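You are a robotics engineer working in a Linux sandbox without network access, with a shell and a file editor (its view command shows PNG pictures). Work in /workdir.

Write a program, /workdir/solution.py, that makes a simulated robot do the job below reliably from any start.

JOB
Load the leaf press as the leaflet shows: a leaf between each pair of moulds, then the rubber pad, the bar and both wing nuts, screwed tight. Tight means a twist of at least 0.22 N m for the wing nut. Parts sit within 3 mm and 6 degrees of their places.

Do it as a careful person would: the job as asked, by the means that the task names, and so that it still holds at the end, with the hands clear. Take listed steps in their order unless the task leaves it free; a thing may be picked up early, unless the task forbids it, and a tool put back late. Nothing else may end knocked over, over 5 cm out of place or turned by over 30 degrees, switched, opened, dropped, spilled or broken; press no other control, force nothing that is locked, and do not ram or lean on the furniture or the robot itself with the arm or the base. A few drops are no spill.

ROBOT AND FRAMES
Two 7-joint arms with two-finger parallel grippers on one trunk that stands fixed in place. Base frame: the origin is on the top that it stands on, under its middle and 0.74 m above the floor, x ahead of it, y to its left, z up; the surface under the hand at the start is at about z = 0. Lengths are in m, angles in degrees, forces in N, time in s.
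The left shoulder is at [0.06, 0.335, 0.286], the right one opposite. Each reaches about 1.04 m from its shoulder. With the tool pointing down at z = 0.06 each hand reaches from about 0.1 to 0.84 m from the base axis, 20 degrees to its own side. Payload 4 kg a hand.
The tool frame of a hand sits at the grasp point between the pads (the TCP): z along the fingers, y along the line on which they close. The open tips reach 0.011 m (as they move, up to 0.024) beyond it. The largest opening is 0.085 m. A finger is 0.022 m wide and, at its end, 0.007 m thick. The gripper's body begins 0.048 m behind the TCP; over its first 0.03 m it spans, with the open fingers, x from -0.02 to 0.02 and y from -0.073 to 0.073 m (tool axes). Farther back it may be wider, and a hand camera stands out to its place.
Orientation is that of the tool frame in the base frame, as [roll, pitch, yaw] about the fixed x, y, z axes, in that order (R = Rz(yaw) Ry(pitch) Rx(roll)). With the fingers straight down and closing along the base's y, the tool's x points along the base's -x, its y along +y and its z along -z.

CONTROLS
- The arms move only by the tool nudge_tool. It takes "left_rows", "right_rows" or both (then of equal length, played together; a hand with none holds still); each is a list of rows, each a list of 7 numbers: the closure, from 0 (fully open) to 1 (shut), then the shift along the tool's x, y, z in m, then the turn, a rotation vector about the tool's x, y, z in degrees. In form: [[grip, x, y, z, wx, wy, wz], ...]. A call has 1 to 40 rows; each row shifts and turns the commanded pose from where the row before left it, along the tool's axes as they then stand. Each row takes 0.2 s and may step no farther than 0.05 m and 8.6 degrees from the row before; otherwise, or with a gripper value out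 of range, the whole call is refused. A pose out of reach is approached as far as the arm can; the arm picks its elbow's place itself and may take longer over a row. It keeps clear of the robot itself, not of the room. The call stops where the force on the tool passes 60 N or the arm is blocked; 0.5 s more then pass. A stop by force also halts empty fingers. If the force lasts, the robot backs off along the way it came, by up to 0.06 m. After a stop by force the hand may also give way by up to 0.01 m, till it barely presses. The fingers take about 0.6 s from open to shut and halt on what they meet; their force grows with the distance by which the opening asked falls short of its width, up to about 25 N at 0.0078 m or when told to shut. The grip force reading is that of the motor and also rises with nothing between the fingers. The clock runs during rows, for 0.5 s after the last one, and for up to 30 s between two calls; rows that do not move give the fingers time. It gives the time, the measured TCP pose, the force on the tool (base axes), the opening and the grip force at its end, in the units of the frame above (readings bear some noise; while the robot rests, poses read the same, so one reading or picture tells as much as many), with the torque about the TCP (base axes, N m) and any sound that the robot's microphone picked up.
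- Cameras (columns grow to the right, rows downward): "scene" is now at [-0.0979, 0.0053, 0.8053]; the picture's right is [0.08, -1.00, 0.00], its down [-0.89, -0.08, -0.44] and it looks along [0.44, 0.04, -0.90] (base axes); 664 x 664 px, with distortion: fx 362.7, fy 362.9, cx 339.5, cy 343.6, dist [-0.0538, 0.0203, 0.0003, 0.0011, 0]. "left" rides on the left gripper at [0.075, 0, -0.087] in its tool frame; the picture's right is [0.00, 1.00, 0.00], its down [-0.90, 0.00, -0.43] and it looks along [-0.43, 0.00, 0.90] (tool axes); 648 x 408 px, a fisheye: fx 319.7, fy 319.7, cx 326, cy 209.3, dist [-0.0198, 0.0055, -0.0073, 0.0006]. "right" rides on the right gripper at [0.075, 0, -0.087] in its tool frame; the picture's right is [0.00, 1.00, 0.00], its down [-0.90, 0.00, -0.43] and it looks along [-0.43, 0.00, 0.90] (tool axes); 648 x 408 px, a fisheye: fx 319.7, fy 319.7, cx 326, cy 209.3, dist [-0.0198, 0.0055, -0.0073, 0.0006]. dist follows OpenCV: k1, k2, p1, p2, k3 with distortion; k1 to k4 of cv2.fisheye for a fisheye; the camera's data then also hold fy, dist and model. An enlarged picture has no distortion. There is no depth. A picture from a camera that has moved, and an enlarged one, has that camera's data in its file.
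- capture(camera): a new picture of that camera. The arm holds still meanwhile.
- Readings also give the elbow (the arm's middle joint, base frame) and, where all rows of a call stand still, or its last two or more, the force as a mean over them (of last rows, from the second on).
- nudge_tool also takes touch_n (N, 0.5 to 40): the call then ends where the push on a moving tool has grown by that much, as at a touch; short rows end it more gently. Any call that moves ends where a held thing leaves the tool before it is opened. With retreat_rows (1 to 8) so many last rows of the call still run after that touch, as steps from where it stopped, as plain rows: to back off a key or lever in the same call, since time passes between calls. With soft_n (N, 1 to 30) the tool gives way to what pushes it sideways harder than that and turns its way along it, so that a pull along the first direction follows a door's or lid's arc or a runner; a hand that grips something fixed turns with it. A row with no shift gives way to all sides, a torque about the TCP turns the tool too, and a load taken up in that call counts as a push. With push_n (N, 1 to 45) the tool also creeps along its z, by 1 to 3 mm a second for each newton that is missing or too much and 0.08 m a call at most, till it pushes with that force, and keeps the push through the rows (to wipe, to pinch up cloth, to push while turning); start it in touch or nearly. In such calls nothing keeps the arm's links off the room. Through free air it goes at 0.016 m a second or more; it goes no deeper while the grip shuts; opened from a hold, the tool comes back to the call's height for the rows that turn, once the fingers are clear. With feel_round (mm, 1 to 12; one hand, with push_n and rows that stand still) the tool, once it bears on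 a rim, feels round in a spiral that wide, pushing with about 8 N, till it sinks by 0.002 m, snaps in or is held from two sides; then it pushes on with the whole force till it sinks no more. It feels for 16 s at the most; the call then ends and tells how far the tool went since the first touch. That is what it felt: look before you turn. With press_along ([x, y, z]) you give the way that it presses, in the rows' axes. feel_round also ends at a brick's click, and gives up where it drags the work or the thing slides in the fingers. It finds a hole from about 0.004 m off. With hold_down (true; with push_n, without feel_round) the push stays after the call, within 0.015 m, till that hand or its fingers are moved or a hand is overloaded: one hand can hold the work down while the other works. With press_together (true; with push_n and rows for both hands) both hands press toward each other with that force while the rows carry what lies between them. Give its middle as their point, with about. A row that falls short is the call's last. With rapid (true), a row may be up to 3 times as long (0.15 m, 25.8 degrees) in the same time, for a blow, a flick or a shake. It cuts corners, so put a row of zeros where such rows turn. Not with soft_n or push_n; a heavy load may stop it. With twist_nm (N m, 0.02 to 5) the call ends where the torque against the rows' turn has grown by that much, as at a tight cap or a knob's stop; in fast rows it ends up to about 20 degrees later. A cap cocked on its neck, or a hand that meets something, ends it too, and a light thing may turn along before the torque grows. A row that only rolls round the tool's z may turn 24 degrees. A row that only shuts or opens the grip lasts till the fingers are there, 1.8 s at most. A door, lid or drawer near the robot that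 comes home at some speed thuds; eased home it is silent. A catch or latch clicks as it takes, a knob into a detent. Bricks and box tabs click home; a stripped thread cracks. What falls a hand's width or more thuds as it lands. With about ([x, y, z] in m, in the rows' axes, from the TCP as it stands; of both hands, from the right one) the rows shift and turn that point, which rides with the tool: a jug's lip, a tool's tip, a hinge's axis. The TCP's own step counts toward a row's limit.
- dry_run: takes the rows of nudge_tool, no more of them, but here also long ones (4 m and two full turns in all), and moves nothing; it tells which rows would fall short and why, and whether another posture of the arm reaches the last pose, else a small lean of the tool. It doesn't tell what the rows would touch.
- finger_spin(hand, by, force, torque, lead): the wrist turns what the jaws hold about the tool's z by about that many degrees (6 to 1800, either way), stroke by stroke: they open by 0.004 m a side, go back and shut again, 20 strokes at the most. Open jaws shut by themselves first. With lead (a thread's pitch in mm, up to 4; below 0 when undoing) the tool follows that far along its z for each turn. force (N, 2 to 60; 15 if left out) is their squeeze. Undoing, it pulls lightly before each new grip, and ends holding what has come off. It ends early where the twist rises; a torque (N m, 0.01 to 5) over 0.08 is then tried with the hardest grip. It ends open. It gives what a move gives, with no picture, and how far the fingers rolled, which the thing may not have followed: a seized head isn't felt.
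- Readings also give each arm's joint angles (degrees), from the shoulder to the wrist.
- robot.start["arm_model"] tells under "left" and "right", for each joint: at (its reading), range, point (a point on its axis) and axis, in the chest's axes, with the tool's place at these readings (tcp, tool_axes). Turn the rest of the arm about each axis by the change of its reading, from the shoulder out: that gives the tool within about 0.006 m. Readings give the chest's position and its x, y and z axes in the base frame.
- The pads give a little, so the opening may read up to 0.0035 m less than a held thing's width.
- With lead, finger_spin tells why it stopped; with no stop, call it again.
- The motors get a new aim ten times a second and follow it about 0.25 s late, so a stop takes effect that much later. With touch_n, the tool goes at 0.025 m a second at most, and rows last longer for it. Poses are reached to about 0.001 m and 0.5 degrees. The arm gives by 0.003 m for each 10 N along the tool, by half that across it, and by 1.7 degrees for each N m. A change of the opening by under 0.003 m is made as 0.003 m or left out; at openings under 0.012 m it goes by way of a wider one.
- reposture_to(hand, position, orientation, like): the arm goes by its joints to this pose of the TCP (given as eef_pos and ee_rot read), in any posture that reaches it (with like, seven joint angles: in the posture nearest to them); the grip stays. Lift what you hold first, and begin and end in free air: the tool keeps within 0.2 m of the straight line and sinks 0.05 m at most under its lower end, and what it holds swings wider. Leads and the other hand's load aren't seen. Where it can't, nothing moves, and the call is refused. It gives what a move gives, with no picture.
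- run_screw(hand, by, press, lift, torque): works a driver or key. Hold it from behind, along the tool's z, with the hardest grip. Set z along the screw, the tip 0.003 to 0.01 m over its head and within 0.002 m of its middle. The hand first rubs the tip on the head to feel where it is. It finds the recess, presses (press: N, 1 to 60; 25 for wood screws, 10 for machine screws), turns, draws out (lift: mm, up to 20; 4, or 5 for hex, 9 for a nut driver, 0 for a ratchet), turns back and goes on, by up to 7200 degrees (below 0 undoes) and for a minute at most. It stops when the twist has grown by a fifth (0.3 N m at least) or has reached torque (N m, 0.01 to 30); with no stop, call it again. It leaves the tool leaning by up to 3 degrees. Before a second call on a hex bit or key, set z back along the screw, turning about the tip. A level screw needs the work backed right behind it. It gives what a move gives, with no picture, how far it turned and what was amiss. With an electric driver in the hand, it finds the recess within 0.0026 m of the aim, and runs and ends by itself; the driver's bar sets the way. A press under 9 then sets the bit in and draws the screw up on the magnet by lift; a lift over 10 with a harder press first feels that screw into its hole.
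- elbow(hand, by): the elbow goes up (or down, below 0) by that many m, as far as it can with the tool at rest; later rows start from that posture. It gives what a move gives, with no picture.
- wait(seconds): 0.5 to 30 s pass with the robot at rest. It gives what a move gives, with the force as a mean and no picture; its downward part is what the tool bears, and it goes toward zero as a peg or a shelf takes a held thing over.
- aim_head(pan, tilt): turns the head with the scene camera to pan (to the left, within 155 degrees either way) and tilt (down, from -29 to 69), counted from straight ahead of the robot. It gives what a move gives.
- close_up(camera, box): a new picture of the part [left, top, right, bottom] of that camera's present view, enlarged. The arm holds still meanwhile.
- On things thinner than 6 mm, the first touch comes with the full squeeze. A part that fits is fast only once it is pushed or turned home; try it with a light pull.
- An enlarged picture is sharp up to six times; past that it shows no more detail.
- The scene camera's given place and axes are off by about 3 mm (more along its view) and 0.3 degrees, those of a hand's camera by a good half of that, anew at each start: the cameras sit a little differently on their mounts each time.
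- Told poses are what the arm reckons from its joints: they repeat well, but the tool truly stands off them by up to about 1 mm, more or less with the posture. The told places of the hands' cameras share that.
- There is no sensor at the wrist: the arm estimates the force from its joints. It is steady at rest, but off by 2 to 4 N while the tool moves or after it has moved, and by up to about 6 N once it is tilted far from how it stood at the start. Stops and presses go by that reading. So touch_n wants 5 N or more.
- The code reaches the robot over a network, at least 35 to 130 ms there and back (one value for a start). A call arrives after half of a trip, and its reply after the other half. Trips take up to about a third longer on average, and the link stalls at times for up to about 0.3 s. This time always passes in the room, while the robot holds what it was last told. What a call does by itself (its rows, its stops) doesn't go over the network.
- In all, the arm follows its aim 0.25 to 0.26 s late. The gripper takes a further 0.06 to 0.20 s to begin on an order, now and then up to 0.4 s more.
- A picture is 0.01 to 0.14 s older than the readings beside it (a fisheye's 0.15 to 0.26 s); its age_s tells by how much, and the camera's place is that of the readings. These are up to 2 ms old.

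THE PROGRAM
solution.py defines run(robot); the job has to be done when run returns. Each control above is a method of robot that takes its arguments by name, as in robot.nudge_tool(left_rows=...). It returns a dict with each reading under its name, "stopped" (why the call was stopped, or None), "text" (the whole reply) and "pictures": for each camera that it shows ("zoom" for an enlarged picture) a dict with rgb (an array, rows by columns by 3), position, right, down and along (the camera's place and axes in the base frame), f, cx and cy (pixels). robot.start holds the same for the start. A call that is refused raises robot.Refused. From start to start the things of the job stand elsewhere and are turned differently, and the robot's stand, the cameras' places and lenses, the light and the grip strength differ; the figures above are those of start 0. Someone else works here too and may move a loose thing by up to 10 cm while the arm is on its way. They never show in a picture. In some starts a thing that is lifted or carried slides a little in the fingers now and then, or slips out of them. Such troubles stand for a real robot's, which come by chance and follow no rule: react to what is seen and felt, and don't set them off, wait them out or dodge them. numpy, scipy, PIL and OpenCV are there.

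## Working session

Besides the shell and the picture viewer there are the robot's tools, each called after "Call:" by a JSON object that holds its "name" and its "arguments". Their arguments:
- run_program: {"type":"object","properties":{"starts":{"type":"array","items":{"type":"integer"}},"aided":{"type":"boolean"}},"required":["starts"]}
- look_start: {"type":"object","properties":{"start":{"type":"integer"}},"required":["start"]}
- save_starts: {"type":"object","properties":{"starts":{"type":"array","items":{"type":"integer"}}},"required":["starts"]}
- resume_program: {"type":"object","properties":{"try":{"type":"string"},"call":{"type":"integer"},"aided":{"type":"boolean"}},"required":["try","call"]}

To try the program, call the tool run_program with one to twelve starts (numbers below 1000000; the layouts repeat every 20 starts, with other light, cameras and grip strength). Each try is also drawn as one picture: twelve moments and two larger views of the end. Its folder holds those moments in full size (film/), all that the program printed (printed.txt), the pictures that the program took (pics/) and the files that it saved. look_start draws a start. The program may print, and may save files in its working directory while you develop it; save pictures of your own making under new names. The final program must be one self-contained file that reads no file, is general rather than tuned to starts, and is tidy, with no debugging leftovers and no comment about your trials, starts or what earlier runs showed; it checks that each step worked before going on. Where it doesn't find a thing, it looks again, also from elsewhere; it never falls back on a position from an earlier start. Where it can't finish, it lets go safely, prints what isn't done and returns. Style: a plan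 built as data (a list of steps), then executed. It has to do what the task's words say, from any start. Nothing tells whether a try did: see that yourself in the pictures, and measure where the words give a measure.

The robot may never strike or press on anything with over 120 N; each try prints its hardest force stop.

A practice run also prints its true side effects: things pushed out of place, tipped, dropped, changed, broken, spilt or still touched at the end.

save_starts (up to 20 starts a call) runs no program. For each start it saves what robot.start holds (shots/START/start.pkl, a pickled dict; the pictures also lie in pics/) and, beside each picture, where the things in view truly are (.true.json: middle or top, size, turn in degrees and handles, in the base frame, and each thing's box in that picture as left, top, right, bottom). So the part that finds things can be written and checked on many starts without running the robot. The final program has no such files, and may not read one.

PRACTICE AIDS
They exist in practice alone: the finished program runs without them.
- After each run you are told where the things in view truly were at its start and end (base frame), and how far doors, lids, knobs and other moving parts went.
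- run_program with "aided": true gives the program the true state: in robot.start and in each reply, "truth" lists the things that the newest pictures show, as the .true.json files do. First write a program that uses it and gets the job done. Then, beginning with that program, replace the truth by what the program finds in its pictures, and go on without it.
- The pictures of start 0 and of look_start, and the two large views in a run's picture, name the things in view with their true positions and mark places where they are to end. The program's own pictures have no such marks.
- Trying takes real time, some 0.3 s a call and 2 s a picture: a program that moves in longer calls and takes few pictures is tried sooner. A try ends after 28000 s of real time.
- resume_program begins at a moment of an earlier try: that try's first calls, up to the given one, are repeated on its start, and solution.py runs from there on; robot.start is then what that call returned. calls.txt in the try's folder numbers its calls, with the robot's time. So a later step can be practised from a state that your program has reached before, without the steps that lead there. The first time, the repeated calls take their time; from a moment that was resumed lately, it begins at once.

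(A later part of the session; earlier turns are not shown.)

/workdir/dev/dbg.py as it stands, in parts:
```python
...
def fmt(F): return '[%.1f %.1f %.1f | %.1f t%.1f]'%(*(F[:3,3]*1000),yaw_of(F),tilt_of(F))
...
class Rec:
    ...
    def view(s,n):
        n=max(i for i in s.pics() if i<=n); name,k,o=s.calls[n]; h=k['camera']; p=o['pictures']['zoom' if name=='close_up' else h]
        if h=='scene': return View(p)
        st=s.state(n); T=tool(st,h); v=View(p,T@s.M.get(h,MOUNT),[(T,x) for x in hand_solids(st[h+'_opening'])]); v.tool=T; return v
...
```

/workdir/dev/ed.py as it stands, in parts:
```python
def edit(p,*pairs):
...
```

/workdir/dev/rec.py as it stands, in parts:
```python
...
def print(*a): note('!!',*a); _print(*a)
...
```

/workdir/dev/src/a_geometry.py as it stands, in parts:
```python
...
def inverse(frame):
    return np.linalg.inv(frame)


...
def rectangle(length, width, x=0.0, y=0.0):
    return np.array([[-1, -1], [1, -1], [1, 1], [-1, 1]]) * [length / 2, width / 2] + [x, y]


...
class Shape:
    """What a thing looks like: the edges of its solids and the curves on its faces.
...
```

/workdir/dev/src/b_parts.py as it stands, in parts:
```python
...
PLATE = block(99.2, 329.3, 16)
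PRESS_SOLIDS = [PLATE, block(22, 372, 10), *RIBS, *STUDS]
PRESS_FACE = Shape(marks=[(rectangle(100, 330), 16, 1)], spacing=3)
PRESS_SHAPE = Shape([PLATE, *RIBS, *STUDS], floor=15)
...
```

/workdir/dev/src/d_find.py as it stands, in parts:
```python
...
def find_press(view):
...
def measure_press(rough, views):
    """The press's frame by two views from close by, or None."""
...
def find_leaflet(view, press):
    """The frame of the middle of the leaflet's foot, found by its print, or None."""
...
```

```bash
cd /workdir; python3 - <<'EOF'
exec(open('dev/ed.py').read())
edit('b_parts.py',("PRESS_FACE = Shape(marks=[(rectangle(100, 330), 16, 1)], spacing=3)","PRESS_FACE = Shape([PLATE], spacing=3)"))
EOF
cat > /tmp/t_press.py <<'EOF'
exec(open('/workdir/dev/dbg.py').read())
import os
from multiprocessing import Pool
def one(run):
    try: R=Rec(run)
    except Exception as e: return run,'no rec'
    pics=R.pics()
    sc=[i for i in pics if R.calls[i][1]['camera']=='scene' and R.calls[i][0]=='capture']
    if not sc: return run,'no scene'
    v=R.view(sc[0]); p=find_press(v)
    if p is None: return run,'NOT FOUND'
    lf=find_leaflet(v,p)
    hv=[i for i in pics if i>sc[0] and R.calls[i][1]['camera']=='left' and R.calls[i][0]=='close_up'][:2]
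    q=measure_press(p,[R.view(i) for i in hv])
    if q is None: return run,'not measured '+fmt(p)
    return run,fmt(p)+' err '+fmt(inverse(q)@p)+(' leaflet' if lf is not None else ' NO LEAFLET')
def note(*a): pass
runs=sorted(os.path.basename(x) for x in glob.glob('/workdir/runs/04[12]_*')+glob.glob('/workdir/runs/036_*')+glob.glob('/workdir/runs/024_*')+glob.glob('/workdir/runs/021_*'))
with Pool(4) as P:
    for r in P.imap(one,runs): print(*r)
EOF
nproc; time python3 /tmp/t_press.py
```

```text
2
021_start20 [335.3 21.3 0.0 | -0.2 t0.0] err [-2.3 -3.4 -0.0 | -0.4 t0.0] leaflet
021_start30 [344.1 30.1 0.0 | 0.0 t0.0] err [6.5 4.6 -0.0 | -0.1 t0.0] leaflet
021_start32 [335.3 24.4 0.0 | -0.0 t0.0] err [-2.6 -0.2 -0.0 | -0.2 t0.0] leaflet
021_start33 [338.6 -74.1 0.0 | -0.2 t0.0] err [0.6 1.7 -0.0 | -0.2 t0.0] leaflet
021_start34 [338.8 25.0 0.0 | 0.0 t0.0] err [0.8 0.7 -0.0 | 0.1 t0.0] leaflet
021_start35 [337.6 68.7 0.0 | 0.1 t0.0] err [-1.1 -5.0 -0.0 | 0.2 t0.0] leaflet
021_start36 [339.2 -75.9 0.0 | 0.4 t0.0] err [1.6 0.4 -0.0 | 0.6 t0.0] leaflet
021_start38 [337.9 -79.6 0.0 | 0.2 t0.0] err [-0.1 -3.8 0.0 | 0.2 t0.0] leaflet
021_start39 [337.7 -72.0 0.0 | 0.0 t0.0] err [-0.3 3.7 -0.0 | 0.0 t0.0] leaflet
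021_start57 [289.0 28.2 0.0 | 0.1 t0.0] err [1.4 4.4 -0.0 | 0.1 t0.0] leaflet
024_start40 [340.9 26.9 0.0 | -0.1 t0.0] err [3.7 2.7 -0.0 | -0.1 t0.0] leaflet
024_start41 [337.1 -73.3 0.0 | 0.1 t0.0] err [-0.6 2.8 -0.0 | -0.0 t0.0] leaflet
024_start42 [292.9 73.7 0.0 | -0.0 t0.0] err [4.8 -1.2 -0.0 | -0.2 t0.0] leaflet
024_start43 [338.6 -67.2 0.0 | 0.2 t0.0] err [0.4 7.9 0.0 | 0.1 t0.0] leaflet
024_start44 [336.2 -68.0 0.0 | 0.2 t0.0] err [-2.2 7.8 -0.0 | 0.2 t0.0] leaflet
024_start45 [336.5 30.1 0.0 | 0.2 t0.0] err [-1.4 6.2 -0.0 | 0.2 t0.0] leaflet
024_start46 [342.4 -79.2 0.0 | 0.2 t0.0] err [4.0 -3.4 -0.0 | 0.2 t0.0] leaflet
024_start47 [339.5 -27.4 0.0 | -0.0 t0.0] err [1.6 -1.4 -0.0 | 0.0 t0.0] leaflet
024_start48 [288.7 22.1 0.0 | 0.2 t0.0] err [1.5 -2.4 -0.0 | 0.0 t0.0] leaflet
024_start49 [340.8 22.0 0.0 | -0.3 t0.0] err [3.2 -1.9 -0.0 | -0.2 t0.0] leaflet
036_start50 [332.9 25.3 0.0 | 0.0 t0.0] err [-5.5 1.6 0.0 | 0.0 t0.0] leaflet
036_start51 [337.4 26.3 0.0 | -0.2 t0.0] err [-0.6 2.6 -0.0 | -0.2 t0.0] leaflet
036_start52 [344.3 25.5 0.0 | -0.1 t0.0] err [6.1 1.7 -0.0 | 0.1 t0.0] leaflet
036_start53 [332.8 -75.0 0.0 | 0.2 t0.0] err [-5.7 0.8 0.0 | 0.1 t0.0] leaflet
036_start54 [342.9 23.4 0.0 | 0.0 t0.0] err [4.3 -1.0 -0.0 | -0.2 t0.0] leaflet
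036_start55 [335.6 73.7 0.0 | 0.2 t0.0] err [-2.5 -0.6 -0.0 | 0.3 t0.0] leaflet
036_start56 [337.6 -72.1 0.0 | 0.2 t0.0] err [-0.4 3.4 -0.0 | 0.2 t0.0] leaflet
036_start58 [337.9 -75.8 0.0 | 0.1 t0.0] err [0.1 0.6 -0.0 | 0.1 t0.0] leaflet
036_start59 [341.9 -79.0 0.0 | 0.6 t0.0] err [4.0 -3.0 -0.0 | 0.5 t0.0] leaflet
036_start60 [335.1 23.3 0.0 | 0.1 t0.0] err [-3.1 -0.6 0.0 | 0.1 t0.0] leaflet
041_start61 [339.6 -79.5 0.0 | -0.2 t0.0] err [2.2 -4.1 -0.0 | -0.3 t0.0] leaflet
041_start62 [294.0 75.2 0.0 | -0.4 t0.0] err [5.8 1.1 0.0 | -0.4 t0.0] leaflet
041_start63 [340.6 -78.7 0.0 | -0.1 t0.0] err [2.8 -2.6 -0.0 | -0.0 t0.0] leaflet
041_start64 [336.8 -73.0 0.0 | -0.3 t0.0] err [-0.9 2.3 -0.0 | -0.4 t0.0] leaflet
041_start65 [337.9 28.8 0.0 | 0.2 t0.0] err [-0.4 5.4 -0.0 | 0.1 t0.0] leaflet
041_start66 [341.5 -79.5 0.0 | -0.1 t0.0] err [3.7 -3.3 -0.0 | -0.2 t0.0] leaflet
041_start67 [337.1 -23.4 0.0 | -0.0 t0.0] err [-0.7 2.1 -0.0 | -0.1 t0.0] leaflet
041_start68 [284.1 33.2 0.0 | -0.2 t0.0] err [-3.1 8.5 -0.0 | -0.1 t0.0] leaflet
041_start69 [342.7 30.5 0.0 | -0.1 t0.0] err [4.5 6.3 -0.0 | -0.0 t0.0] leaflet
041_start70 [337.6 23.7 0.0 | 0.0 t0.0] err [-0.8 -0.7 0.0 | -0.1 t0.0] leaflet
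042_start71 [335.0 34.6 0.0 | -0.2 t0.0] err [-2.9 11.0 0.0 | -0.2 t0.0] leaflet
042_start72 [340.5 25.8 0.0 | -0.1 t0.0] err [2.1 2.0 -0.0 | -0.0 t0.0] leaflet
042_start73 [344.6 -76.6 0.0 | -0.1 t0.0] err [6.9 -0.9 -0.0 | -0.1 t0.0] leaflet
042_start74 [337.1 22.6 0.0 | -0.0 t0.0] err [-1.2 0.2 -0.0 | 0.2 t0.0] leaflet
042_start75 [343.0 70.2 0.0 | 0.1 t0.0] err [4.7 -3.5 -0.0 | 0.0 t0.0] leaflet
042_start76 [337.2 -72.2 0.0 | -0.0 t0.0] err [-1.1 4.0 -0.0 | -0.2 t0.0] leaflet
042_start77 [294.3 30.4 0.0 | 0.4 t0.0] err [6.3 6.4 -0.0 | 0.2 t0.0] leaflet
042_start78 [338.3 -80.1 0.0 | -0.0 t0.0] err [0.4 -4.7 -0.0 | -0.1 t0.0] leaflet
042_start79 [340.8 -76.6 0.0 | 0.0 t0.0] err [3.0 -0.2 -0.0 | 0.1 t0.0] leaflet
042_start80 [335.9 24.7 0.0 | 0.2 t0.0] err [-1.9 0.4 -0.0 | 0.2 t0.0] leaflet
real	3m33.124s
user	6m53.805s
sys	0m5.222s
```

```bash
cd /workdir; dev/build.sh dev/rec.py; cat dev/src/f_planner.py; python3 -m py_compile solution.py && echo ok
```

```text
2114 solution.py
# ---------------------------------------------------------------- choosing grips and routes

class Obstacles:
    """Solids, each with the frame it stands in, to measure clearances against."""

    def __init__(self, solids):
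        normals = [solid.normals @ frame[:3, :3].T for frame, solid in solids]
        self.offsets = np.hstack([solid.offsets + turned @ frame[:3, 3]
                                  for (frame, solid), turned in zip(solids, normals)])
        self.first = np.cumsum([0] + [len(turned) for turned in normals[:-1]])
        self.normals = np.vstack(normals)

    def gaps(self, tools, balls):
        """The least gap to each solid of balls that ride on a tool through these frames."""
        least = np.inf
        for tool in tools:
            depth = self.normals @ moved(tool, balls[:, :3]).T - self.offsets[:, None]
            least = np.minimum(least, (np.maximum.reduceat(depth, self.first) - balls[:, 3]).min(1))
        return least


def part_balls(kind, frame):
    """Points over the underside and the top of a part."""
    along = np.linspace(-0.5, 0.5, int(kind.length / 0.008) + 2) * kind.length
    points = list(itertools.product(along, np.linspace(-0.5, 0.5, 5) * kind.width, (0, kind.height)))
    return np.c_[moved(frame, points), np.zeros(len(points))]


@dataclass(eq=False)
class Grip:
    """Where the tool stands in a part's axes, how wide it holds, and how awkward that is."""
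    tool: np.ndarray
    width: float
    slack: float
    cost: float
    leeway: float = 5 * MM

    @property
    def opening(self):
        return min(self.width + self.slack, WIDEST)

    @property
    def release(self):
        return min(self.width + self.leeway, WIDEST)


def grips_across(turn, width, tip, leans, offsets=(0,), cost=0.0, slacks=(12, 5), leeway=5):
    """Grips on a level part with the finger tips `tip` over its underside (all in mm)."""
    grips = []
    for flip, lean, offset, slack in itertools.product((0, 180), leans, offsets, slacks):
        corner = 9 * abs(np.sin(np.radians(lean)))
        tips = pose(z=(tip + corner) * MM, yaw=turn + flip) @ pose(x=offset * MM) @ DOWN @ pose(pitch=lean)
        grips.append(Grip(tips @ pose(z=-tip_reach(width * MM)), width * MM, slack * MM,
                          cost + (lean / 20) ** 2 + abs(offset) / 10 + 0.5 * (slack < 8), leeway * MM))
    return grips


LEANS = (0, 12, -12, 24, -24, 34, -34)
AWKWARD = 12
HUB_WIDTH, HUB_TURN = 17.7 * MM, -22.5
GRIPS = {
    LOWER: grips_across(90, 80, 5.5, LEANS, slacks=[5]) + grips_across(0, 44, 5.5, LEANS, (0, 14, -14), 0.3),
    UPPER: grips_across(90, 80, 3, LEANS, slacks=[5]) + grips_across(0, 44, 3, LEANS, (0, 14, -14), 0.3),
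    LEAF: grips_across(0, 27, -3.5, (0, 12, -12), leeway=1.6),
    PAD: grips_across(0, 40, 1.5, LEANS),
    BAR: grips_across(0, 40, 2.5, LEANS),
    NUT: grips_across(HUB_TURN, HUB_WIDTH / MM, 1.5, (0, 12, -12, 24, -24), slacks=[14]),
}


def beyond_wings(nut, distance):
    """A frame on the table under a fallen nut's axis, this far from its foot, with x toward the foot."""
    heading = np.degrees(np.arctan2(-nut.frame[1, 2], -nut.frame[0, 2]))
    return pose(*moved(nut.frame, [0, 0, distance])[:2], nut.floor, heading)


def slanted(lean, width, clearance):
    """A tool that leans over the origin, with the lowest corner of its finger tips just over it."""
    tips = DOWN @ pose(pitch=-lean) @ pose(x=-np.clip(lean / 3, -11, 11) * MM)
    lowest = moved(tips, np.array([[11, 0, 0], [-11, 0, 0]]) * MM)[:, 2].min()
    return raised(tips, clearance - lowest) @ pose(z=-tip_reach(width))


def wing_grips(nut):
    """Grips on the wing tips of a fallen nut."""
    spot = inverse(nut.frame) @ beyond_wings(nut, 19 * MM)
    return [Grip(spot @ slanted(lean, NUT.length, 0.4 * MM) @ pose(yaw=flip), NUT.length - MM, 14 * MM,
                 abs(lean - 40) / 30)
            for lean in (-25, -12, 0, 12, 25, 35, 45, 55) for flip in (0, 180)]


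def tumbled_grips(kind):
    """Grips on a mould from all round, which serve to turn it over."""
    faces = np.eye(4), pose(z=kind.height, roll=180)
    ways = [(pose(yaw=90), kind.length, 5 * MM, 0.0)] + [
        (pose(x=x), kind.width, 9 * MM, 0.5 + 30 * abs(x)) for x in (0, 0.014, -0.014, 0.026, -0.026)]
    return [Grip(face @ way @ slanted(lean, width, 2.5 * MM) @ pose(yaw=flip), width, slack, cost + (lean / 40) ** 2)
            for face in faces for way, width, slack, cost in ways for lean in range(-60, 61, 15) for flip in (0, 180)]


def grips_on(part):
    if part.kind is NUT:
        return wing_grips(part) if part.fallen else GRIPS[NUT]
    return tumbled_grips(part.kind) if part.astray else GRIPS[part.kind]


@dataclass(eq=False)
class Transfer:
    """A way to take a part and to put it down."""
    arm: Arm
    part: Part
    grip: Grip
    place: np.ndarray
    cost: float

    @property
    def pick(self):
        return self.part.frame @ self.grip.tool


def strain(arm, tool, obstacles, opening):
    """The cost of lowering a hand to a pose: high near joint limits and obstacles."""
    margin = min(arm.reach.margin(tool), arm.reach.margin(raised(tool, 0.07)))
    if margin < 4 or tool[2, 2] > -0.5:
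        return np.inf
    gaps = obstacles.gaps([raised(tool, height) for height in (0, 0.02, 0.045)], hand_balls(opening)) / MM
    if gaps.min() < 0.3 or obstacles.gaps([np.eye(4)], np.array([[*arm.reach.elbow(tool), 0.08]])).min() < 0:
        return np.inf
    return (max(0, 40 - margin) / 20) ** 2 + np.sum(np.maximum(0, 7 - gaps) ** 2) / 25


def crossing(arm, point):
    """The cost of reaching over to the other arm's side."""
    return (max(0.0, -arm.outward * point[1]) / 0.04) ** 2


def best_transfer(arms, part, places, obstacles):
    """The cheapest way to bring a part to one of the places (frame, cost), or None."""
    best = None
    for grip, arm in itertools.product(sorted(grips_on(part), key=lambda g: g.cost), arms):
        if best and grip.cost >= best.cost:
            break
        taking = grip.cost + crossing(arm, part.middle) + strain(arm, part.frame @ grip.tool, obstacles, grip.opening)
        for place, extra in places:
            if taking + extra < (best.cost if best else np.inf):
                cost = taking + extra + strain(arm, place @ grip.tool, obstacles, grip.release)
                if cost < (best.cost if best else np.inf):
                    best = Transfer(arm, part, grip, place, cost)
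    return best


def route(reach, start, goal, obstacles, balls):
    """Frames that lead up, across and down to a goal, as low as is safe, pausing at the corners."""
    best = (-np.inf, None)
    for rise, tuck in itertools.product((0, 0.02, 0.04, 0.06, 0.09, 0.12, 0.16), (0, 0.05, 0.11)):
        top = min(max(start[2, 3], goal[2, 3]), 0.2) + rise
        a, b = (reach.stance(raised(end, max(0, top - end[2, 3]))) for end in (start, goal))
        shares = np.linspace(0, 1, 3 * int(np.max(np.abs(b - a) / [3.5, 0.03, 0.03, 7, 7, 7.5])) + 4)
        stances = a + shares[:, None] * (b - a)
        stances[:, 1] -= np.clip(stances[:, 1] - 0.28, 0, tuck) * np.sin(np.pi * shares)
        path = [reach.tool(stance) for stance in stances]
        gap = obstacles.gaps(path, balls).min()
        if gap > best[0] + MM:
            best = (gap, [path[0], *path[::3], path[-1], goal])
        if gap > 0.02:
            break
    return best[1]
ok
```

```bash
cd /workdir; cat dev/src/e_arm.py
```

```text
# ---------------------------------------------------------------- the arms

UPPER_ARM, FOREARM, WRIST_TO_TCP = 0.4208, 0.3143, 0.3095
AT_REST = pose(yaw=180) @ DOWN


class Link:
    """The robot's controls, with its latest readings."""

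    def __init__(self, robot):
        self.robot, self.readings = robot, dict(robot.start)

    def call(self, control, **arguments):
        reply = getattr(self.robot, control)(**arguments)
        self.readings.update(reply)
        return reply

    def picture(self, camera, box=None):
        if box is None:
            return self.call("capture", camera=camera)["pictures"][camera]
        return self.call("close_up", camera=camera, box=[float(v) for v in box])["pictures"]["zoom"]


class Reach:
    """What an arm can do with its elbow up.

    A stance is the wrist's bearing, distance and height from the shoulder, the tool's
    lean and its twist. Blending stances gives paths that keep within the joints' ranges.
    """

    def __init__(self, shoulder):
        self.shoulder = np.asarray(shoulder)

    def stance(self, tool):
        wrist = moved(tool, [0, 0, -WRIST_TO_TCP]) - self.shoulder
        bearing = np.degrees(np.arctan2(wrist[1], wrist[0]))
        local = (pose(yaw=-bearing) @ tool)[:3, :3]
        lean = unit(np.cross([0, 0, -1], local[:, 2])) * np.degrees(np.arccos(np.clip(-local[2, 2], -1, 1)))
        upright = AT_REST[:3, :3].T @ Rotation.from_rotvec(-lean, degrees=True).as_matrix() @ local
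        return np.array([bearing, np.hypot(*wrist[:2]), wrist[2], *lean[:2], yaw_of(upright)])

    def tool(self, stance):
        bearing, radius, height, lean_x, lean_y, twist = stance
        lean = pose(x=radius, z=height)
        lean[:3, :3] = Rotation.from_rotvec([lean_x, lean_y, 0], degrees=True).as_matrix()
        return pose(*self.shoulder, yaw=bearing) @ lean @ AT_REST @ pose(z=WRIST_TO_TCP, yaw=twist)

    def joints(self, tool):
        """Joint angles, each counted about its link or about the arm's left."""
        bearing, radius, height, *_, twist = self.stance(tool)
        span = np.hypot(radius, height)
        elbow = np.arccos(np.clip((span ** 2 - UPPER_ARM ** 2 - FOREARM ** 2) / (2 * UPPER_ARM * FOREARM), -1, 1))
        lift = np.arctan2(radius, height) - np.arctan2(FOREARM * np.sin(elbow), UPPER_ARM + FOREARM * np.cos(elbow))
        lift, elbow = np.degrees([lift, elbow])
        hand = inverse(pose(yaw=bearing, pitch=lift + elbow)) @ tool @ pose(yaw=180)
        roll = wrapped(np.degrees(np.arctan2(hand[1, 2], hand[0, 2])), 180)
        hand = pose(yaw=-roll) @ hand
        bend = np.degrees(np.arctan2(hand[0, 2], hand[2, 2]))
        spin = twist + wrapped(yaw_of(pose(pitch=-bend) @ hand) - twist)
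        return np.array([bearing, lift, 0.0, elbow, roll, bend, spin])

    def elbow(self, tool):
        """About where the elbow goes: the arm swings it sideways to help the last joint."""
        bearing, lift, *_, spin = self.joints(tool)
        return self.shoulder + moved(pose(yaw=bearing, pitch=lift), [0, 0, UPPER_ARM]) + [0, 0.85 * MM * spin, 0]

    def margin(self, tool):
        """Degrees by which the hardest-pressed joint stays within its range."""
        bearing, _, _, elbow, _, bend, spin = self.joints(tool)
        return min(3 * (95 - abs(bearing)), 3 * (145 - elbow), elbow - 15, 117 - abs(bend), 175 - abs(spin))


class Arm:
    """One arm with its gripper and its camera."""

    def __init__(self, link, side):
        self.link, self.side = link, side
        self.outward = 1 if side == "left" else -1
        joints = link.readings["arm_model"][side]["point"]
        self.reach = Reach(np.add(link.readings["chest position"], [*joints[0][:2], joints[1][2]]))
        self.lens = link.readings["pictures"][side]
        self.mount, self.closure = MOUNT, 0.0
        self.parking = self.reach.tool([min(0, 10 * self.outward), 0.42, 0.36, 0, 0, 0])

    def reading(self, name):
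        return self.link.readings[f"{self.side}_{name}"]

    @property
    def tool(self):
        roll, pitch, yaw = self.reading("ee_rot")
        return pose(*self.reading("eef_pos"), yaw, pitch, roll)

    @property
    def opening(self):
        return self.reading("opening")

    @property
    def contorted(self):
        """Whether the elbow or the wrist has swung over to where the joints soon run out."""
        return max(abs(self.reading("joint angles")[k]) for k in (2, 4)) > 95

    def rows_through(self, frames, pace):
        """Rows that lead through these frames; a frame given twice is a pause."""
        rows, at = [], self.tool
        for goal in frames:
            shift, turn = goal[:3, 3] - at[:3, 3], turn_between(at, goal)
            count = 1 + int(max(np.linalg.norm(shift) / pace, np.linalg.norm(turn) / 8.4))
            for k in range(count):
                axes = at[:3, :3] @ Rotation.from_rotvec(turn * k / count, degrees=True).as_matrix()
                rows.append([self.closure, *(axes.T @ shift / count), *(turn / count)])
            at = goal
        return rows

    def play(self, rows, **options):
        """Run rows; returns why they were stopped, or None."""
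        for first in range(0, len(rows), 40):
            chunk = np.array(rows[first:first + 40], float).tolist()
            stopped = self.link.call("nudge_tool", **{f"{self.side}_rows": chunk}, **options)["stopped"]
            if stopped:
                return stopped
        return None

    def move(self, *frames, pace=0.036, **options):
        return self.play(self.rows_through(frames, pace), **options)

    def steer(self, goal, span=0.0):
        """Move to a pose in free air and correct until the readings bear it out.

        Something held that reaches `span` from the tool has its ends brought right, too.
        """
        for gain in (1.0, 0.7, 0.7, 0.7, 0.7, 0.7):
            shift, turn = (goal - self.tool)[:3, 3], np.radians(goal[:3, :3] @ turn_between(self.tool, goal))
            if np.linalg.norm([*shift, *(0.02 * turn), 0.7 * span * turn[2]]) < 0.55 * MM:
                break
            if self.move(nudged(self.tool, gain * np.r_[shift, turn]), pace=0.015):
                raise Trouble(f"the {self.side} hand was stopped")

    def rise(self, height):
        """Go straight up, slowly at first."""
        start = self.tool
        rows = self.rows_through([raised(start, min(height, 0.02))], 0.007)
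        self.play(rows + self.rows_through([raised(start, max(height - 0.02, 0))], 0.03))
        self.settle()

    def roll(self, angle, pace=12.0, advance=0.0):
        """Rows that turn the tool about its own axis."""
        count = int(abs(angle) / pace + 0.999)
        return [[self.closure, 0, 0, advance / count, 0, 0, angle / count] for _ in range(count)]

    def press_down(self, force, rows, **options):
        down = self.tool[:3, :3].T @ [0, 0, -1]
        return self.play(rows, push_n=force, press_along=down.tolist(), **options)

    def still(self, count=1):
        return [[self.closure, 0, 0, 0, 0, 0, 0]] * count

    def set_opening(self, opening):
        self.closure = float(np.clip(1 - opening / WIDEST, 0, 1))
        self.play(self.still(2))

    def settle(self):
        self.link.call("wait", seconds=0.5)

    def reposture(self, tool):
        mirror = self.outward * np.array([-1, 1, 1, 1, 1, 1, 1])
        like = self.reach.joints(tool) * np.where(np.arange(7) % 2, 1, mirror)
        angles = Rotation.from_matrix(tool[:3, :3]).as_euler("xyz", degrees=True)
        self.link.call("reposture_to", hand=self.side, position=tool[:3, 3].tolist(),
                       orientation=angles.tolist(), like=like.tolist())
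        self.settle()

    def get_clear(self):
        """Go well up, to where the arm can change its posture."""
        for _ in range(6):
            if self.tool[2, 3] < 0.25:
                self.rise(0.28 - self.tool[2, 3])
        if self.tool[2, 3] < 0.17:
            raise Trouble(f"the {self.side} arm cannot get free")

    def viewpoint(self, point, distance, yaw, lean=0.0):
        """The tool's pose from which the camera looks at a point from this far."""
        attitude = pose(yaw=yaw) @ DOWN @ pose(pitch=lean)
        return pose(*(point - moved(attitude @ self.mount, [0, 0, distance]))) @ attitude

    def look(self, around=None, radius=0.05, hidden_by=()):
        """A view from the hand's camera, enlarged round a point if one is given."""
        camera, box = self.tool @ self.mount, None
        if around is not None:
            local = moved(inverse(camera), around)
            box = box_round(self.lens, project(self.lens, local), radius / np.linalg.norm(local))
        own = [(self.tool, solid) for solid in hand_solids(self.opening)]
        return View(self.link.picture(self.side, box), camera, own + list(hidden_by))

    def calibrate(self):
        """Find how the camera sits on the hand from where it sees the open fingers."""
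        view = View(self.link.picture(self.side, [166, 200, 486, 400]), MOUNT)
        shifts = itertools.product((0, -3, 3), (0, -2, 2, -4, 4), (0, -4, 4))
        starts = [pose(*shift) for shift in np.array(sorted(shifts, key=np.linalg.norm)) * MM]
        pads, support = fit(PADS, best_fit(PADS, starts, [view], SHIFT)[0], [view], SHIFT, stiffness=0.001)
        note("  calibrated", pads[:3, 3] / MM, "%.2f" % support)
        self.mount = inverse(pads) @ MOUNT
        return support > 0.75


def box_round(lens_data, pixel, angle):
    size = np.array(lens_data["rgb"].shape[1::-1])
    half = min(lens_data["f"] * angle, size.min() / 2)
    middle = np.clip(pixel, half, size - half)
    return [*(middle - half), *(middle + half)]
```

Call:
{"name": "run_program", "arguments": {"starts": [71,78,81,82,83,84,85,86,87,88]}}

```text
start 71: the program ran to its end; ended at 1478 s after 884 calls; force stops 0; side effects: none; picture: runs/043_start71/film.png
truly, at the start (base frame, m): lower mould middle [0.229, 0.263, 0.011], turned -77.0 degrees; leaf blank middle [0.478, 0.363, 0.019], turned -91.0 degrees; upper mould middle [0.204, -0.155, 0.006], turned -91.0 degrees; lower mould middle [0.185, 0.363, 0.011], turned -94.0 degrees; leaf blank middle [0.477, 0.307, 0.019], turned -91.0 degrees; upper mould middle [0.212, -0.25, 0.006], turned -68.0 degrees; lower mould middle [0.359, 0.273, 0.011], turned -115.0 degrees; leaf blank middle [0.475, 0.251, 0.019], turned -91.0 degrees; upper mould middle [0.343, -0.219, 0.006], turned -67.0 degrees; lower mould middle [0.341, 0.379, 0.011], turned -75.0 degrees; leaf blank middle [0.474, 0.195, 0.019], turned -91.0 degrees; upper mould middle [0.393, -0.298, 0.006], turned -91.0 degrees; rubber pad middle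 [0.203, 0.05, 0.005], turned 97.0 degrees; press bar middle [0.473, -0.037, 0.008], turned -88.0 degrees; wing nut middle [0.581, -0.23, 0.012], turned -21.0 degrees; wing nut middle [0.419, -0.355, 0.01], turned -180.0 degrees
truly, at the end (base frame, m): lower mould middle [0.338, 0.058, 0.027], turned -90.0 degrees; upper mould middle [0.338, 0.058, 0.036], turned -90.0 degrees; lower mould middle [0.339, -0.01, 0.027], turned -90.0 degrees; upper mould middle [0.339, -0.01, 0.036], turned -90.0 degrees; lower mould middle [0.338, -0.076, 0.027], turned 90.0 degrees; upper mould middle [0.338, -0.076, 0.036], turned -90.0 degrees; lower mould middle [0.337, 0.123, 0.027], turned -90.0 degrees; upper mould middle [0.338, 0.124, 0.036], turned 90.0 degrees; rubber pad middle [0.337, 0.023, 0.046], turned -90.0 degrees; press bar middle [0.339, 0.024, 0.059], turned 90.0 degrees; wing nut middle [0.338, 0.172, 0.078], turned 83.0 degrees; wing nut middle [0.338, -0.124, 0.078], turned 0.0 degrees; leaf rest middle [0.476, 0.279, 0.009], turned -91.0 degrees; green stock box middle [0.648, 0.474, 0.029], turned -88.0 degrees; leaflet middle [0.627, 0.027, 0.133], turned -89.0 degrees
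seat lower mould 1: the lower mould is no longer where it was
seat lower mould 4: the left hand was stopped on its way
The press is loaded and both wing nuts are tight.

start 78: the program ran to its end; ended at 1363 s after 814 calls; force stops 0; side effects: none; picture: runs/043_start78/film.png
truly, at the start (base frame, m): lower mould middle [0.249, 0.144, 0.011], turned 119.0 degrees; leaf blank middle [0.486, 0.254, 0.019], turned -90.0 degrees; upper mould middle [0.173, -0.287, 0.006], turned -80.0 degrees; lower mould middle [0.138, 0.24, 0.011], turned -83.0 degrees; leaf blank middle [0.486, 0.198, 0.019], turned -90.0 degrees; upper mould middle [0.268, -0.363, 0.006], turned -87.0 degrees; lower mould middle [0.37, 0.176, 0.011], turned -86.0 degrees; leaf blank middle [0.486, 0.142, 0.019], turned -90.0 degrees; upper mould middle [0.382, -0.315, 0.006], turned -74.0 degrees; lower mould middle [0.385, 0.293, 0.011], turned -66.0 degrees; leaf blank middle [0.487, 0.086, 0.019], turned -90.0 degrees; upper mould middle [0.319, -0.452, 0.006], turned -8.0 degrees; rubber pad middle [0.229, -0.077, 0.005], turned -85.0 degrees; press bar middle [0.491, -0.157, 0.008], turned -93.0 degrees; wing nut middle [0.388, -0.446, 0.01], turned -108.0 degrees; wing nut middle [0.576, -0.34, 0.012], turned 40.0 degrees
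truly, at the end (base frame, m): lower mould middle [0.338, -0.044, 0.027], turned 90.0 degrees; leaf blank middle [0.339, 0.024, 0.029], turned -88.0 degrees; upper mould middle [0.337, -0.109, 0.036], turned -90.0 degrees; lower mould middle [0.337, -0.109, 0.027], turned 90.0 degrees; leaf blank middle [0.338, -0.176, 0.029], turned -91.0 degrees; upper mould middle [0.338, -0.044, 0.036], turned -90.0 degrees; lower mould middle [0.338, -0.174, 0.027], turned -90.0 degrees; leaf blank middle [0.338, -0.044, 0.029], turned 89.0 degrees; upper mould middle [0.339, 0.023, 0.036], turned 91.0 degrees; lower mould middle [0.338, 0.023, 0.027], turned -89.0 degrees; leaf blank middle [0.338, -0.109, 0.029], turned -90.0 degrees; upper mould middle [0.337, -0.174, 0.036], turned 90.0 degrees; rubber pad middle [0.337, -0.076, 0.046], turned 90.0 degrees; press bar middle [0.337, -0.075, 0.059], turned -90.0 degrees; wing nut middle [0.338, -0.224, 0.078], turned 0.0 degrees; wing nut middle [0.338, 0.072, 0.078], turned -110.0 degrees
The press is loaded and both wing nuts are tight.

start 81: the program ran to its end; ended at 1229 s after 770 calls; force stops 0; side effects: none; picture: runs/043_start81/film.png
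truly, at the start (base frame, m): lower mould middle [0.274, 0.178, 0.011], turned -80.0 degrees; leaf blank middle [0.468, 0.285, 0.019], turned -86.0 degrees; upper mould middle [0.179, -0.3, 0.006], turned -100.0 degrees; lower mould middle [0.252, 0.315, 0.011], turned 19.0 degrees; leaf blank middle [0.472, 0.229, 0.019], turned -86.0 degrees; upper mould middle [0.216, -0.423, 0.006], turned 79.0 degrees; lower mould middle [0.38, 0.164, 0.011], turned -93.0 degrees; leaf blank middle [0.477, 0.174, 0.019], turned -86.0 degrees; upper mould middle [0.321, -0.309, 0.006], turned -85.0 degrees; lower mould middle [0.374, 0.244, 0.011], turned -93.0 degrees; leaf blank middle [0.481, 0.118, 0.019], turned -86.0 degrees; upper mould middle [0.39, -0.417, 0.006], turned -104.0 degrees; rubber pad middle [0.212, -0.052, 0.005], turned -85.0 degrees; press bar middle [0.452, -0.11, 0.008], turned -97.0 degrees; wing nut middle [0.421, -0.341, 0.012], turned -37.0 degrees; wing nut middle [0.551, -0.357, 0.012], turned 36.0 degrees
truly, at the end (base frame, m): lower mould middle [0.338, -0.044, 0.027], turned -90.0 degrees; leaf blank middle [0.339, -0.109, 0.029], turned 90.0 degrees; upper mould middle [0.339, -0.109, 0.036], turned -90.0 degrees; lower mould middle [0.339, -0.109, 0.027], turned 90.0 degrees; leaf blank middle [0.339, 0.021, 0.029], turned -89.0 degrees; upper mould middle [0.338, -0.044, 0.036], turned 90.0 degrees; lower mould middle [0.338, -0.176, 0.027], turned 90.0 degrees; leaf blank middle [0.338, -0.044, 0.029], turned -90.0 degrees; upper mould middle [0.338, -0.175, 0.036], turned 90.0 degrees; lower mould middle [0.338, 0.023, 0.027], turned 90.0 degrees; leaf blank middle [0.338, -0.176, 0.029], turned -91.0 degrees; upper mould middle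 [0.338, 0.023, 0.036], turned -90.0 degrees; rubber pad middle [0.337, -0.075, 0.046], turned 90.0 degrees; press bar middle [0.337, -0.077, 0.059], turned -90.0 degrees; wing nut middle [0.338, -0.224, 0.078], turned -90.0 degrees; wing nut middle [0.338, 0.072, 0.078], turned 71.0 degrees
The press is loaded and both wing nuts are tight.

start 82: the program ran to its end; ended at 1693 s after 866 calls; force stops 0; side effects: none; picture: runs/043_start82/film.png
truly, at the start (base frame, m): lower mould middle [0.218, 0.324, 0.011], turned -87.0 degrees; leaf blank middle [0.433, 0.418, 0.019], turned -90.0 degrees; upper mould middle [0.118, -0.159, 0.006], turned -27.0 degrees; lower mould middle [0.186, 0.432, 0.011], turned -92.0 degrees; leaf blank middle [0.433, 0.362, 0.019], turned -90.0 degrees; upper mould middle [0.225, -0.191, 0.006], turned -51.0 degrees; lower mould middle [0.33, 0.332, 0.011], turned -104.0 degrees; leaf blank middle [0.433, 0.306, 0.019], turned -90.0 degrees; upper mould middle [0.331, -0.186, 0.006], turned -86.0 degrees; lower mould middle [0.34, 0.427, 0.011], turned -71.0 degrees; leaf blank middle [0.433, 0.25, 0.019], turned -90.0 degrees; upper mould middle [0.263, -0.29, 0.006], turned -71.0 degrees; rubber pad middle [0.16, 0.121, 0.005], turned -77.0 degrees; press bar middle [0.397, 0.036, 0.008], turned -96.0 degrees; wing nut middle [0.47, -0.218, 0.012], turned 12.0 degrees; wing nut middle [0.345, -0.299, 0.01], turned 94.0 degrees
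truly, at the end (base frame, m): lower mould middle [0.289, 0.108, 0.027], turned -90.0 degrees; upper mould middle [0.289, 0.041, 0.036], turned -91.0 degrees; lower mould middle [0.289, 0.041, 0.027], turned -90.0 degrees; upper mould middle [0.288, -0.024, 0.036], turned -90.0 degrees; lower mould middle [0.288, -0.024, 0.027], turned 90.0 degrees; upper mould middle [0.289, 0.173, 0.036], turned 90.0 degrees; lower mould middle [0.288, 0.173, 0.027], turned 90.0 degrees; upper mould middle [0.289, 0.108, 0.036], turned -90.0 degrees; rubber pad middle [0.226, 0.077, 0.041], turned -2.0 degrees; press bar middle [0.397, 0.036, 0.008], turned -96.0 degrees; wing nut middle [0.47, -0.218, 0.012], turned 12.0 degrees; wing nut middle [0.345, -0.299, 0.01], turned 94.0 degrees; leaf rest middle [0.433, 0.334, 0.009], turned -90.0 degrees; green stock box middle [0.598, 0.524, 0.029], turned -88.0 degrees; leaflet middle [0.584, 0.066, 0.133], turned -90.0 degrees; brown stock box middle [0.612, -0.7, 0.029], turned -91.0 degrees
put on the rubber pad: the rubber pad is no longer where it was
put on the rubber pad: the right hand was stopped on its way
put on the rubber pad: no rubber pad is to be found
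put on the rubber pad: no rubber pad is to be found
put on the rubber pad: no rubber pad is to be found
put on the rubber pad: no rubber pad is to be found
put on the rubber pad: no rubber pad is to be found
put on the rubber pad: no rubber pad is to be found
put on the rubber pad: no rubber pad is to be found
Not done: put on the rubber pad; put on the bar; put on the left wing nut; run down the left wing nut; put on the right wing nut; run down the right wing nut; tighten the left wing nut; tighten the right wing nut; make sure that the left wing nut is still tight

start 83: the program ran to its end; ended at 1285 s after 794 calls; force stops 0; side effects: none; picture: runs/043_start83/film.png
truly, at the start (base frame, m): lower mould middle [0.259, 0.136, 0.011], turned -91.0 degrees; leaf blank middle [0.462, 0.228, 0.019], turned -85.0 degrees; upper mould middle [0.224, -0.321, 0.006], turned -81.0 degrees; lower mould middle [0.144, 0.195, 0.011], turned -117.0 degrees; leaf blank middle [0.467, 0.173, 0.019], turned -85.0 degrees; upper mould middle [0.225, -0.406, 0.006], turned 1.0 degrees; lower mould middle [0.361, 0.158, 0.011], turned -99.0 degrees; leaf blank middle [0.471, 0.117, 0.019], turned -85.0 degrees; upper mould middle [0.325, -0.323, 0.006], turned -92.0 degrees; lower mould middle [0.272, 0.293, 0.011], turned -98.0 degrees; leaf blank middle [0.476, 0.061, 0.019], turned -85.0 degrees; upper mould middle [0.328, -0.449, 0.006], turned -110.0 degrees; rubber pad middle [0.186, -0.074, 0.005], turned -103.0 degrees; press bar middle [0.474, -0.15, 0.008], turned -91.0 degrees; wing nut middle [0.419, -0.374, 0.012], turned -46.0 degrees; wing nut middle [0.42, -0.476, 0.01], turned 2.0 degrees
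truly, at the end (base frame, m): lower mould middle [0.338, -0.175, 0.027], turned -90.0 degrees; leaf blank middle [0.339, 0.023, 0.029], turned -89.0 degrees; upper mould middle [0.337, -0.11, 0.036], turned -90.0 degrees; lower mould middle [0.337, -0.11, 0.027], turned 90.0 degrees; leaf blank middle [0.339, -0.174, 0.029], turned -90.0 degrees; upper mould middle [0.339, -0.042, 0.036], turned -90.0 degrees; lower mould middle [0.338, 0.022, 0.027], turned 90.0 degrees; leaf blank middle [0.338, -0.043, 0.029], turned 90.0 degrees; upper mould middle [0.338, -0.175, 0.036], turned -90.0 degrees; lower mould middle [0.339, -0.042, 0.027], turned -90.0 degrees; leaf blank middle [0.337, -0.108, 0.029], turned -90.0 degrees; upper mould middle [0.339, 0.023, 0.036], turned 90.0 degrees; rubber pad middle [0.338, -0.076, 0.046], turned 90.0 degrees; press bar middle [0.338, -0.076, 0.059], turned -90.0 degrees; wing nut middle [0.338, 0.072, 0.078], turned -97.0 degrees; wing nut middle [0.338, -0.224, 0.078], turned 0.0 degrees
The press is loaded and both wing nuts are tight.

start 84: the program ran to its end; ended at 1253 s after 783 calls; force stops 0; side effects: none; picture: runs/043_start84/film.png
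truly, at the start (base frame, m): lower mould middle [0.182, 0.134, 0.011], turned -93.0 degrees; leaf blank middle [0.472, 0.269, 0.019], turned -87.0 degrees; upper mould middle [0.164, -0.287, 0.006], turned -105.0 degrees; lower mould middle [0.239, 0.218, 0.011], turned -72.0 degrees; leaf blank middle [0.475, 0.213, 0.019], turned -87.0 degrees; upper mould middle [0.27, -0.435, 0.006], turned 115.0 degrees; lower mould middle [0.382, 0.171, 0.011], turned -83.0 degrees; leaf blank middle [0.478, 0.157, 0.019], turned -87.0 degrees; upper mould middle [0.344, -0.323, 0.006], turned -88.0 degrees; lower mould middle [0.336, 0.307, 0.011], turned -115.0 degrees; leaf blank middle [0.481, 0.101, 0.019], turned -87.0 degrees; upper mould middle [0.381, -0.417, 0.006], turned -77.0 degrees; rubber pad middle [0.181, -0.079, 0.005], turned -110.0 degrees; press bar middle [0.476, -0.135, 0.008], turned -98.0 degrees; wing nut middle [0.485, -0.342, 0.012], turned -10.0 degrees; wing nut middle [0.567, -0.365, 0.012], turned -2.0 degrees
truly, at the end (base frame, m): lower mould middle [0.338, -0.043, 0.027], turned -90.0 degrees; leaf blank middle [0.338, -0.176, 0.029], turned -90.0 degrees; upper mould middle [0.339, -0.108, 0.036], turned -90.0 degrees; lower mould middle [0.338, -0.108, 0.027], turned 90.0 degrees; leaf blank middle [0.338, 0.024, 0.029], turned -89.0 degrees; upper mould middle [0.337, -0.044, 0.036], turned 90.0 degrees; lower mould middle [0.338, 0.023, 0.027], turned -90.0 degrees; leaf blank middle [0.337, -0.108, 0.029], turned 91.0 degrees; upper mould middle [0.339, -0.174, 0.036], turned -90.0 degrees; lower mould middle [0.339, -0.174, 0.027], turned 90.0 degrees; leaf blank middle [0.337, -0.043, 0.029], turned -91.0 degrees; upper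 mould middle [0.338, 0.023, 0.036], turned 90.0 degrees; rubber pad middle [0.337, -0.075, 0.046], turned -90.0 degrees; press bar middle [0.337, -0.077, 0.059], turned -90.0 degrees; wing nut middle [0.338, 0.072, 0.078], turned 72.0 degrees; wing nut middle [0.338, -0.224, 0.078], turned -90.0 degrees
lay leaf 2: the leaf is not on its mould
The press is loaded and both wing nuts are tight.

start 85: the program ran to its end; ended at 1298 s after 793 calls; force stops 0; side effects: none; picture: runs/043_start85/film.png
truly, at the start (base frame, m): lower mould middle [0.171, 0.259, 0.011], turned 120.0 degrees; leaf blank middle [0.452, 0.408, 0.019], turned -87.0 degrees; upper mould middle [0.18, -0.222, 0.006], turned -60.0 degrees; lower mould middle [0.247, 0.358, 0.011], turned -68.0 degrees; leaf blank middle [0.454, 0.352, 0.019], turned -87.0 degrees; upper mould middle [0.185, -0.316, 0.006], turned -114.0 degrees; lower mould middle [0.357, 0.253, 0.011], turned -117.0 degrees; leaf blank middle [0.457, 0.296, 0.019], turned -87.0 degrees; upper mould middle [0.315, -0.206, 0.006], turned -93.0 degrees; lower mould middle [0.358, 0.37, 0.011], turned -87.0 degrees; leaf blank middle [0.459, 0.24, 0.019], turned -87.0 degrees; upper mould middle [0.382, -0.308, 0.006], turned -75.0 degrees; rubber pad middle [0.187, 0.001, 0.005], turned -92.0 degrees; press bar middle [0.454, -0.012, 0.008], turned -102.0 degrees; wing nut middle [0.397, -0.223, 0.012], turned -36.0 degrees; wing nut middle [0.531, -0.362, 0.01], turned 104.0 degrees
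truly, at the end (base frame, m): lower mould middle [0.338, -0.009, 0.027], turned -90.0 degrees; upper mould middle [0.339, 0.057, 0.036], turned -90.0 degrees; lower mould middle [0.339, 0.057, 0.027], turned -90.0 degrees; upper mould middle [0.338, -0.008, 0.036], turned 90.0 degrees; lower mould middle [0.338, 0.123, 0.027], turned 90.0 degrees; upper mould middle [0.339, -0.075, 0.036], turned 90.0 degrees; lower mould middle [0.339, -0.075, 0.027], turned -90.0 degrees; upper mould middle [0.338, 0.123, 0.036], turned 90.0 degrees; rubber pad middle [0.338, 0.025, 0.046], turned -90.0 degrees; press bar middle [0.337, 0.024, 0.059], turned -90.0 degrees; wing nut middle [0.338, 0.172, 0.078], turned 88.0 degrees; wing nut middle [0.338, -0.124, 0.078], turned 0.0 degrees; leaf rest middle [0.455, 0.324, 0.009], turned -87.0 degrees; green stock box middle [0.648, 0.474, 0.029], turned -88.0 degrees; leaflet middle [0.635, -0.073, 0.133], turned -91.0 degrees
The press is loaded and both wing nuts are tight.

start 86: the program ran to its end; ended at 1308 s after 786 calls; force stops 0; side effects: none; picture: runs/043_start86/film.png
truly, at the start (base frame, m): lower mould middle [0.265, 0.158, 0.011], turned -85.0 degrees; leaf blank middle [0.492, 0.296, 0.019], turned -88.0 degrees; upper mould middle [0.181, -0.313, 0.006], turned -90.0 degrees; lower mould middle [0.153, 0.208, 0.011], turned -116.0 degrees; leaf blank middle [0.495, 0.24, 0.019], turned -88.0 degrees; upper mould middle [0.175, -0.42, 0.006], turned -8.0 degrees; lower mould middle [0.367, 0.168, 0.011], turned -42.0 degrees; leaf blank middle [0.497, 0.184, 0.019], turned -88.0 degrees; upper mould middle [0.373, -0.333, 0.006], turned -89.0 degrees; lower mould middle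 [0.333, 0.264, 0.011], turned -105.0 degrees; leaf blank middle [0.5, 0.128, 0.019], turned -88.0 degrees; upper mould middle [0.391, -0.44, 0.006], turned -73.0 degrees; rubber pad middle [0.236, -0.048, 0.005], turned -85.0 degrees; press bar middle [0.451, -0.124, 0.008], turned -103.0 degrees; wing nut middle [0.59, -0.331, 0.012], turned -17.0 degrees; wing nut middle [0.507, -0.437, 0.012], turned -4.0 degrees
truly, at the end (base frame, m): lower mould middle [0.339, -0.176, 0.027], turned -90.0 degrees; leaf blank middle [0.339, -0.109, 0.029], turned -90.0 degrees; upper mould middle [0.337, -0.043, 0.036], turned -90.0 degrees; lower mould middle [0.339, -0.109, 0.027], turned 90.0 degrees; leaf blank middle [0.339, 0.022, 0.029], turned -90.0 degrees; upper mould middle [0.338, -0.11, 0.036], turned 90.0 degrees; lower mould middle [0.338, 0.024, 0.027], turned -90.0 degrees; leaf blank middle [0.339, -0.177, 0.029], turned -90.0 degrees; upper mould middle [0.339, -0.176, 0.036], turned -90.0 degrees; lower mould middle [0.337, -0.043, 0.027], turned 90.0 degrees; leaf blank middle [0.338, -0.044, 0.029], turned -90.0 degrees; upper mould middle [0.337, 0.023, 0.036], turned 90.0 degrees; rubber pad middle [0.338, -0.077, 0.046], turned 90.0 degrees; press bar middle [0.338, -0.076, 0.059], turned -90.0 degrees; wing nut middle [0.338, 0.072, 0.078], turned -112.0 degrees; wing nut middle [0.338, -0.224, 0.078], turned -90.0 degrees
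seat lower mould 4: the lower mould is no longer where it was
The press is loaded and both wing nuts are tight.

start 87: the program ran to its end; ended at 1419 s after 830 calls; force stops 0; side effects: none; picture: runs/043_start87/film.png
truly, at the start (base frame, m): lower mould middle [0.28, 0.199, 0.011], turned -86.0 degrees; leaf blank middle [0.492, 0.302, 0.019], turned -95.0 degrees; upper mould middle [0.163, -0.278, 0.006], turned -100.0 degrees; lower mould middle [0.17, 0.188, 0.011], turned -87.0 degrees; leaf blank middle [0.488, 0.247, 0.019], turned -95.0 degrees; upper mould middle [0.252, -0.37, 0.006], turned -56.0 degrees; lower mould middle [0.378, 0.216, 0.011], turned -88.0 degrees; leaf blank middle [0.483, 0.191, 0.019], turned -95.0 degrees; upper mould middle [0.292, -0.282, 0.006], turned -85.0 degrees; lower mould middle [0.375, 0.369, 0.011], turned -165.0 degrees; leaf blank middle [0.478, 0.135, 0.019], turned -95.0 degrees; upper mould middle [0.392, -0.403, 0.006], turned -101.0 degrees; rubber pad middle [0.226, -0.048, 0.005], turned -91.0 degrees; press bar middle [0.49, -0.075, 0.008], turned -92.0 degrees; wing nut middle [0.503, -0.304, 0.01], turned -45.0 degrees; wing nut middle [0.386, -0.275, 0.012], turned -12.0 degrees
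truly, at the end (base frame, m): lower mould middle [0.338, 0.007, 0.027], turned -90.0 degrees; leaf blank middle [0.337, -0.126, 0.029], turned 89.0 degrees; upper mould middle [0.339, -0.058, 0.036], turned -90.0 degrees; lower mould middle [0.339, -0.058, 0.027], turned 90.0 degrees; leaf blank middle [0.339, -0.058, 0.029], turned -90.0 degrees; upper mould middle [0.337, -0.125, 0.036], turned 90.0 degrees; lower mould middle [0.337, -0.125, 0.027], turned -90.0 degrees; leaf blank middle [0.338, 0.072, 0.029], turned 90.0 degrees; upper mould middle [0.337, 0.007, 0.036], turned -90.0 degrees; lower mould middle [0.338, 0.073, 0.027], turned -90.0 degrees; leaf blank middle [0.338, 0.007, 0.029], turned 90.0 degrees; upper mould middle [0.338, 0.073, 0.036], turned -90.0 degrees; rubber pad middle [0.337, -0.025, 0.046], turned 90.0 degrees; press bar middle [0.338, -0.026, 0.059], turned 90.0 degrees; wing nut middle [0.338, -0.174, 0.078], turned 179.0 degrees; wing nut middle [0.338, 0.122, 0.078], turned 77.0 degrees
seat lower mould 1: the lower mould is not held as it should be
The press is loaded and both wing nuts are tight.

start 88: the program ran to its end; ended at 1416 s after 834 calls; force stops 0; side effects: none; picture: runs/043_start88/film.png
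truly, at the start (base frame, m): lower mould middle [0.226, 0.278, 0.011], turned -81.0 degrees; leaf blank middle [0.432, 0.361, 0.019], turned -89.0 degrees; upper mould middle [0.176, -0.196, 0.006], turned -108.0 degrees; lower mould middle [0.163, 0.395, 0.011], turned -116.0 degrees; leaf blank middle [0.433, 0.305, 0.019], turned -89.0 degrees; upper mould middle [0.208, -0.345, 0.006], turned -101.0 degrees; lower mould middle [0.342, 0.288, 0.011], turned -93.0 degrees; leaf blank middle [0.434, 0.249, 0.019], turned -89.0 degrees; upper mould middle [0.322, -0.218, 0.006], turned 145.0 degrees; lower mould middle [0.284, 0.377, 0.011], turned -58.0 degrees; leaf blank middle [0.435, 0.193, 0.019], turned -89.0 degrees; upper mould middle [0.34, -0.323, 0.006], turned -102.0 degrees; rubber pad middle [0.185, 0.041, 0.005], turned -91.0 degrees; press bar middle [0.41, -0.016, 0.008], turned -92.0 degrees; wing nut middle [0.501, -0.258, 0.012], turned -47.0 degrees; wing nut middle [0.464, -0.347, 0.012], turned 31.0 degrees
truly, at the end (base frame, m): lower mould middle [0.287, 0.057, 0.027], turned -90.0 degrees; upper mould middle [0.289, -0.009, 0.036], turned -90.0 degrees; lower mould middle [0.288, -0.009, 0.027], turned 90.0 degrees; upper mould middle [0.287, 0.057, 0.036], turned 89.0 degrees; lower mould middle [0.287, 0.123, 0.027], turned -90.0 degrees; upper mould middle [0.288, 0.122, 0.036], turned -90.0 degrees; lower mould middle [0.289, -0.074, 0.027], turned -90.0 degrees; upper mould middle [0.289, -0.074, 0.036], turned -90.0 degrees; rubber pad middle [0.288, 0.025, 0.046], turned -90.0 degrees; press bar middle [0.288, 0.023, 0.059], turned 90.0 degrees; wing nut middle [0.288, -0.124, 0.078], turned 0.0 degrees; wing nut middle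 [0.288, 0.172, 0.078], turned -107.0 degrees; leaf rest middle [0.433, 0.277, 0.009], turned -89.0 degrees; green stock box middle [0.598, 0.474, 0.029], turned -88.0 degrees; leaflet middle [0.589, 0.022, 0.133], turned -90.0 degrees
seat lower mould 4: the lower mould is no longer where it was
The press is loaded and both wing nuts are tight.
```

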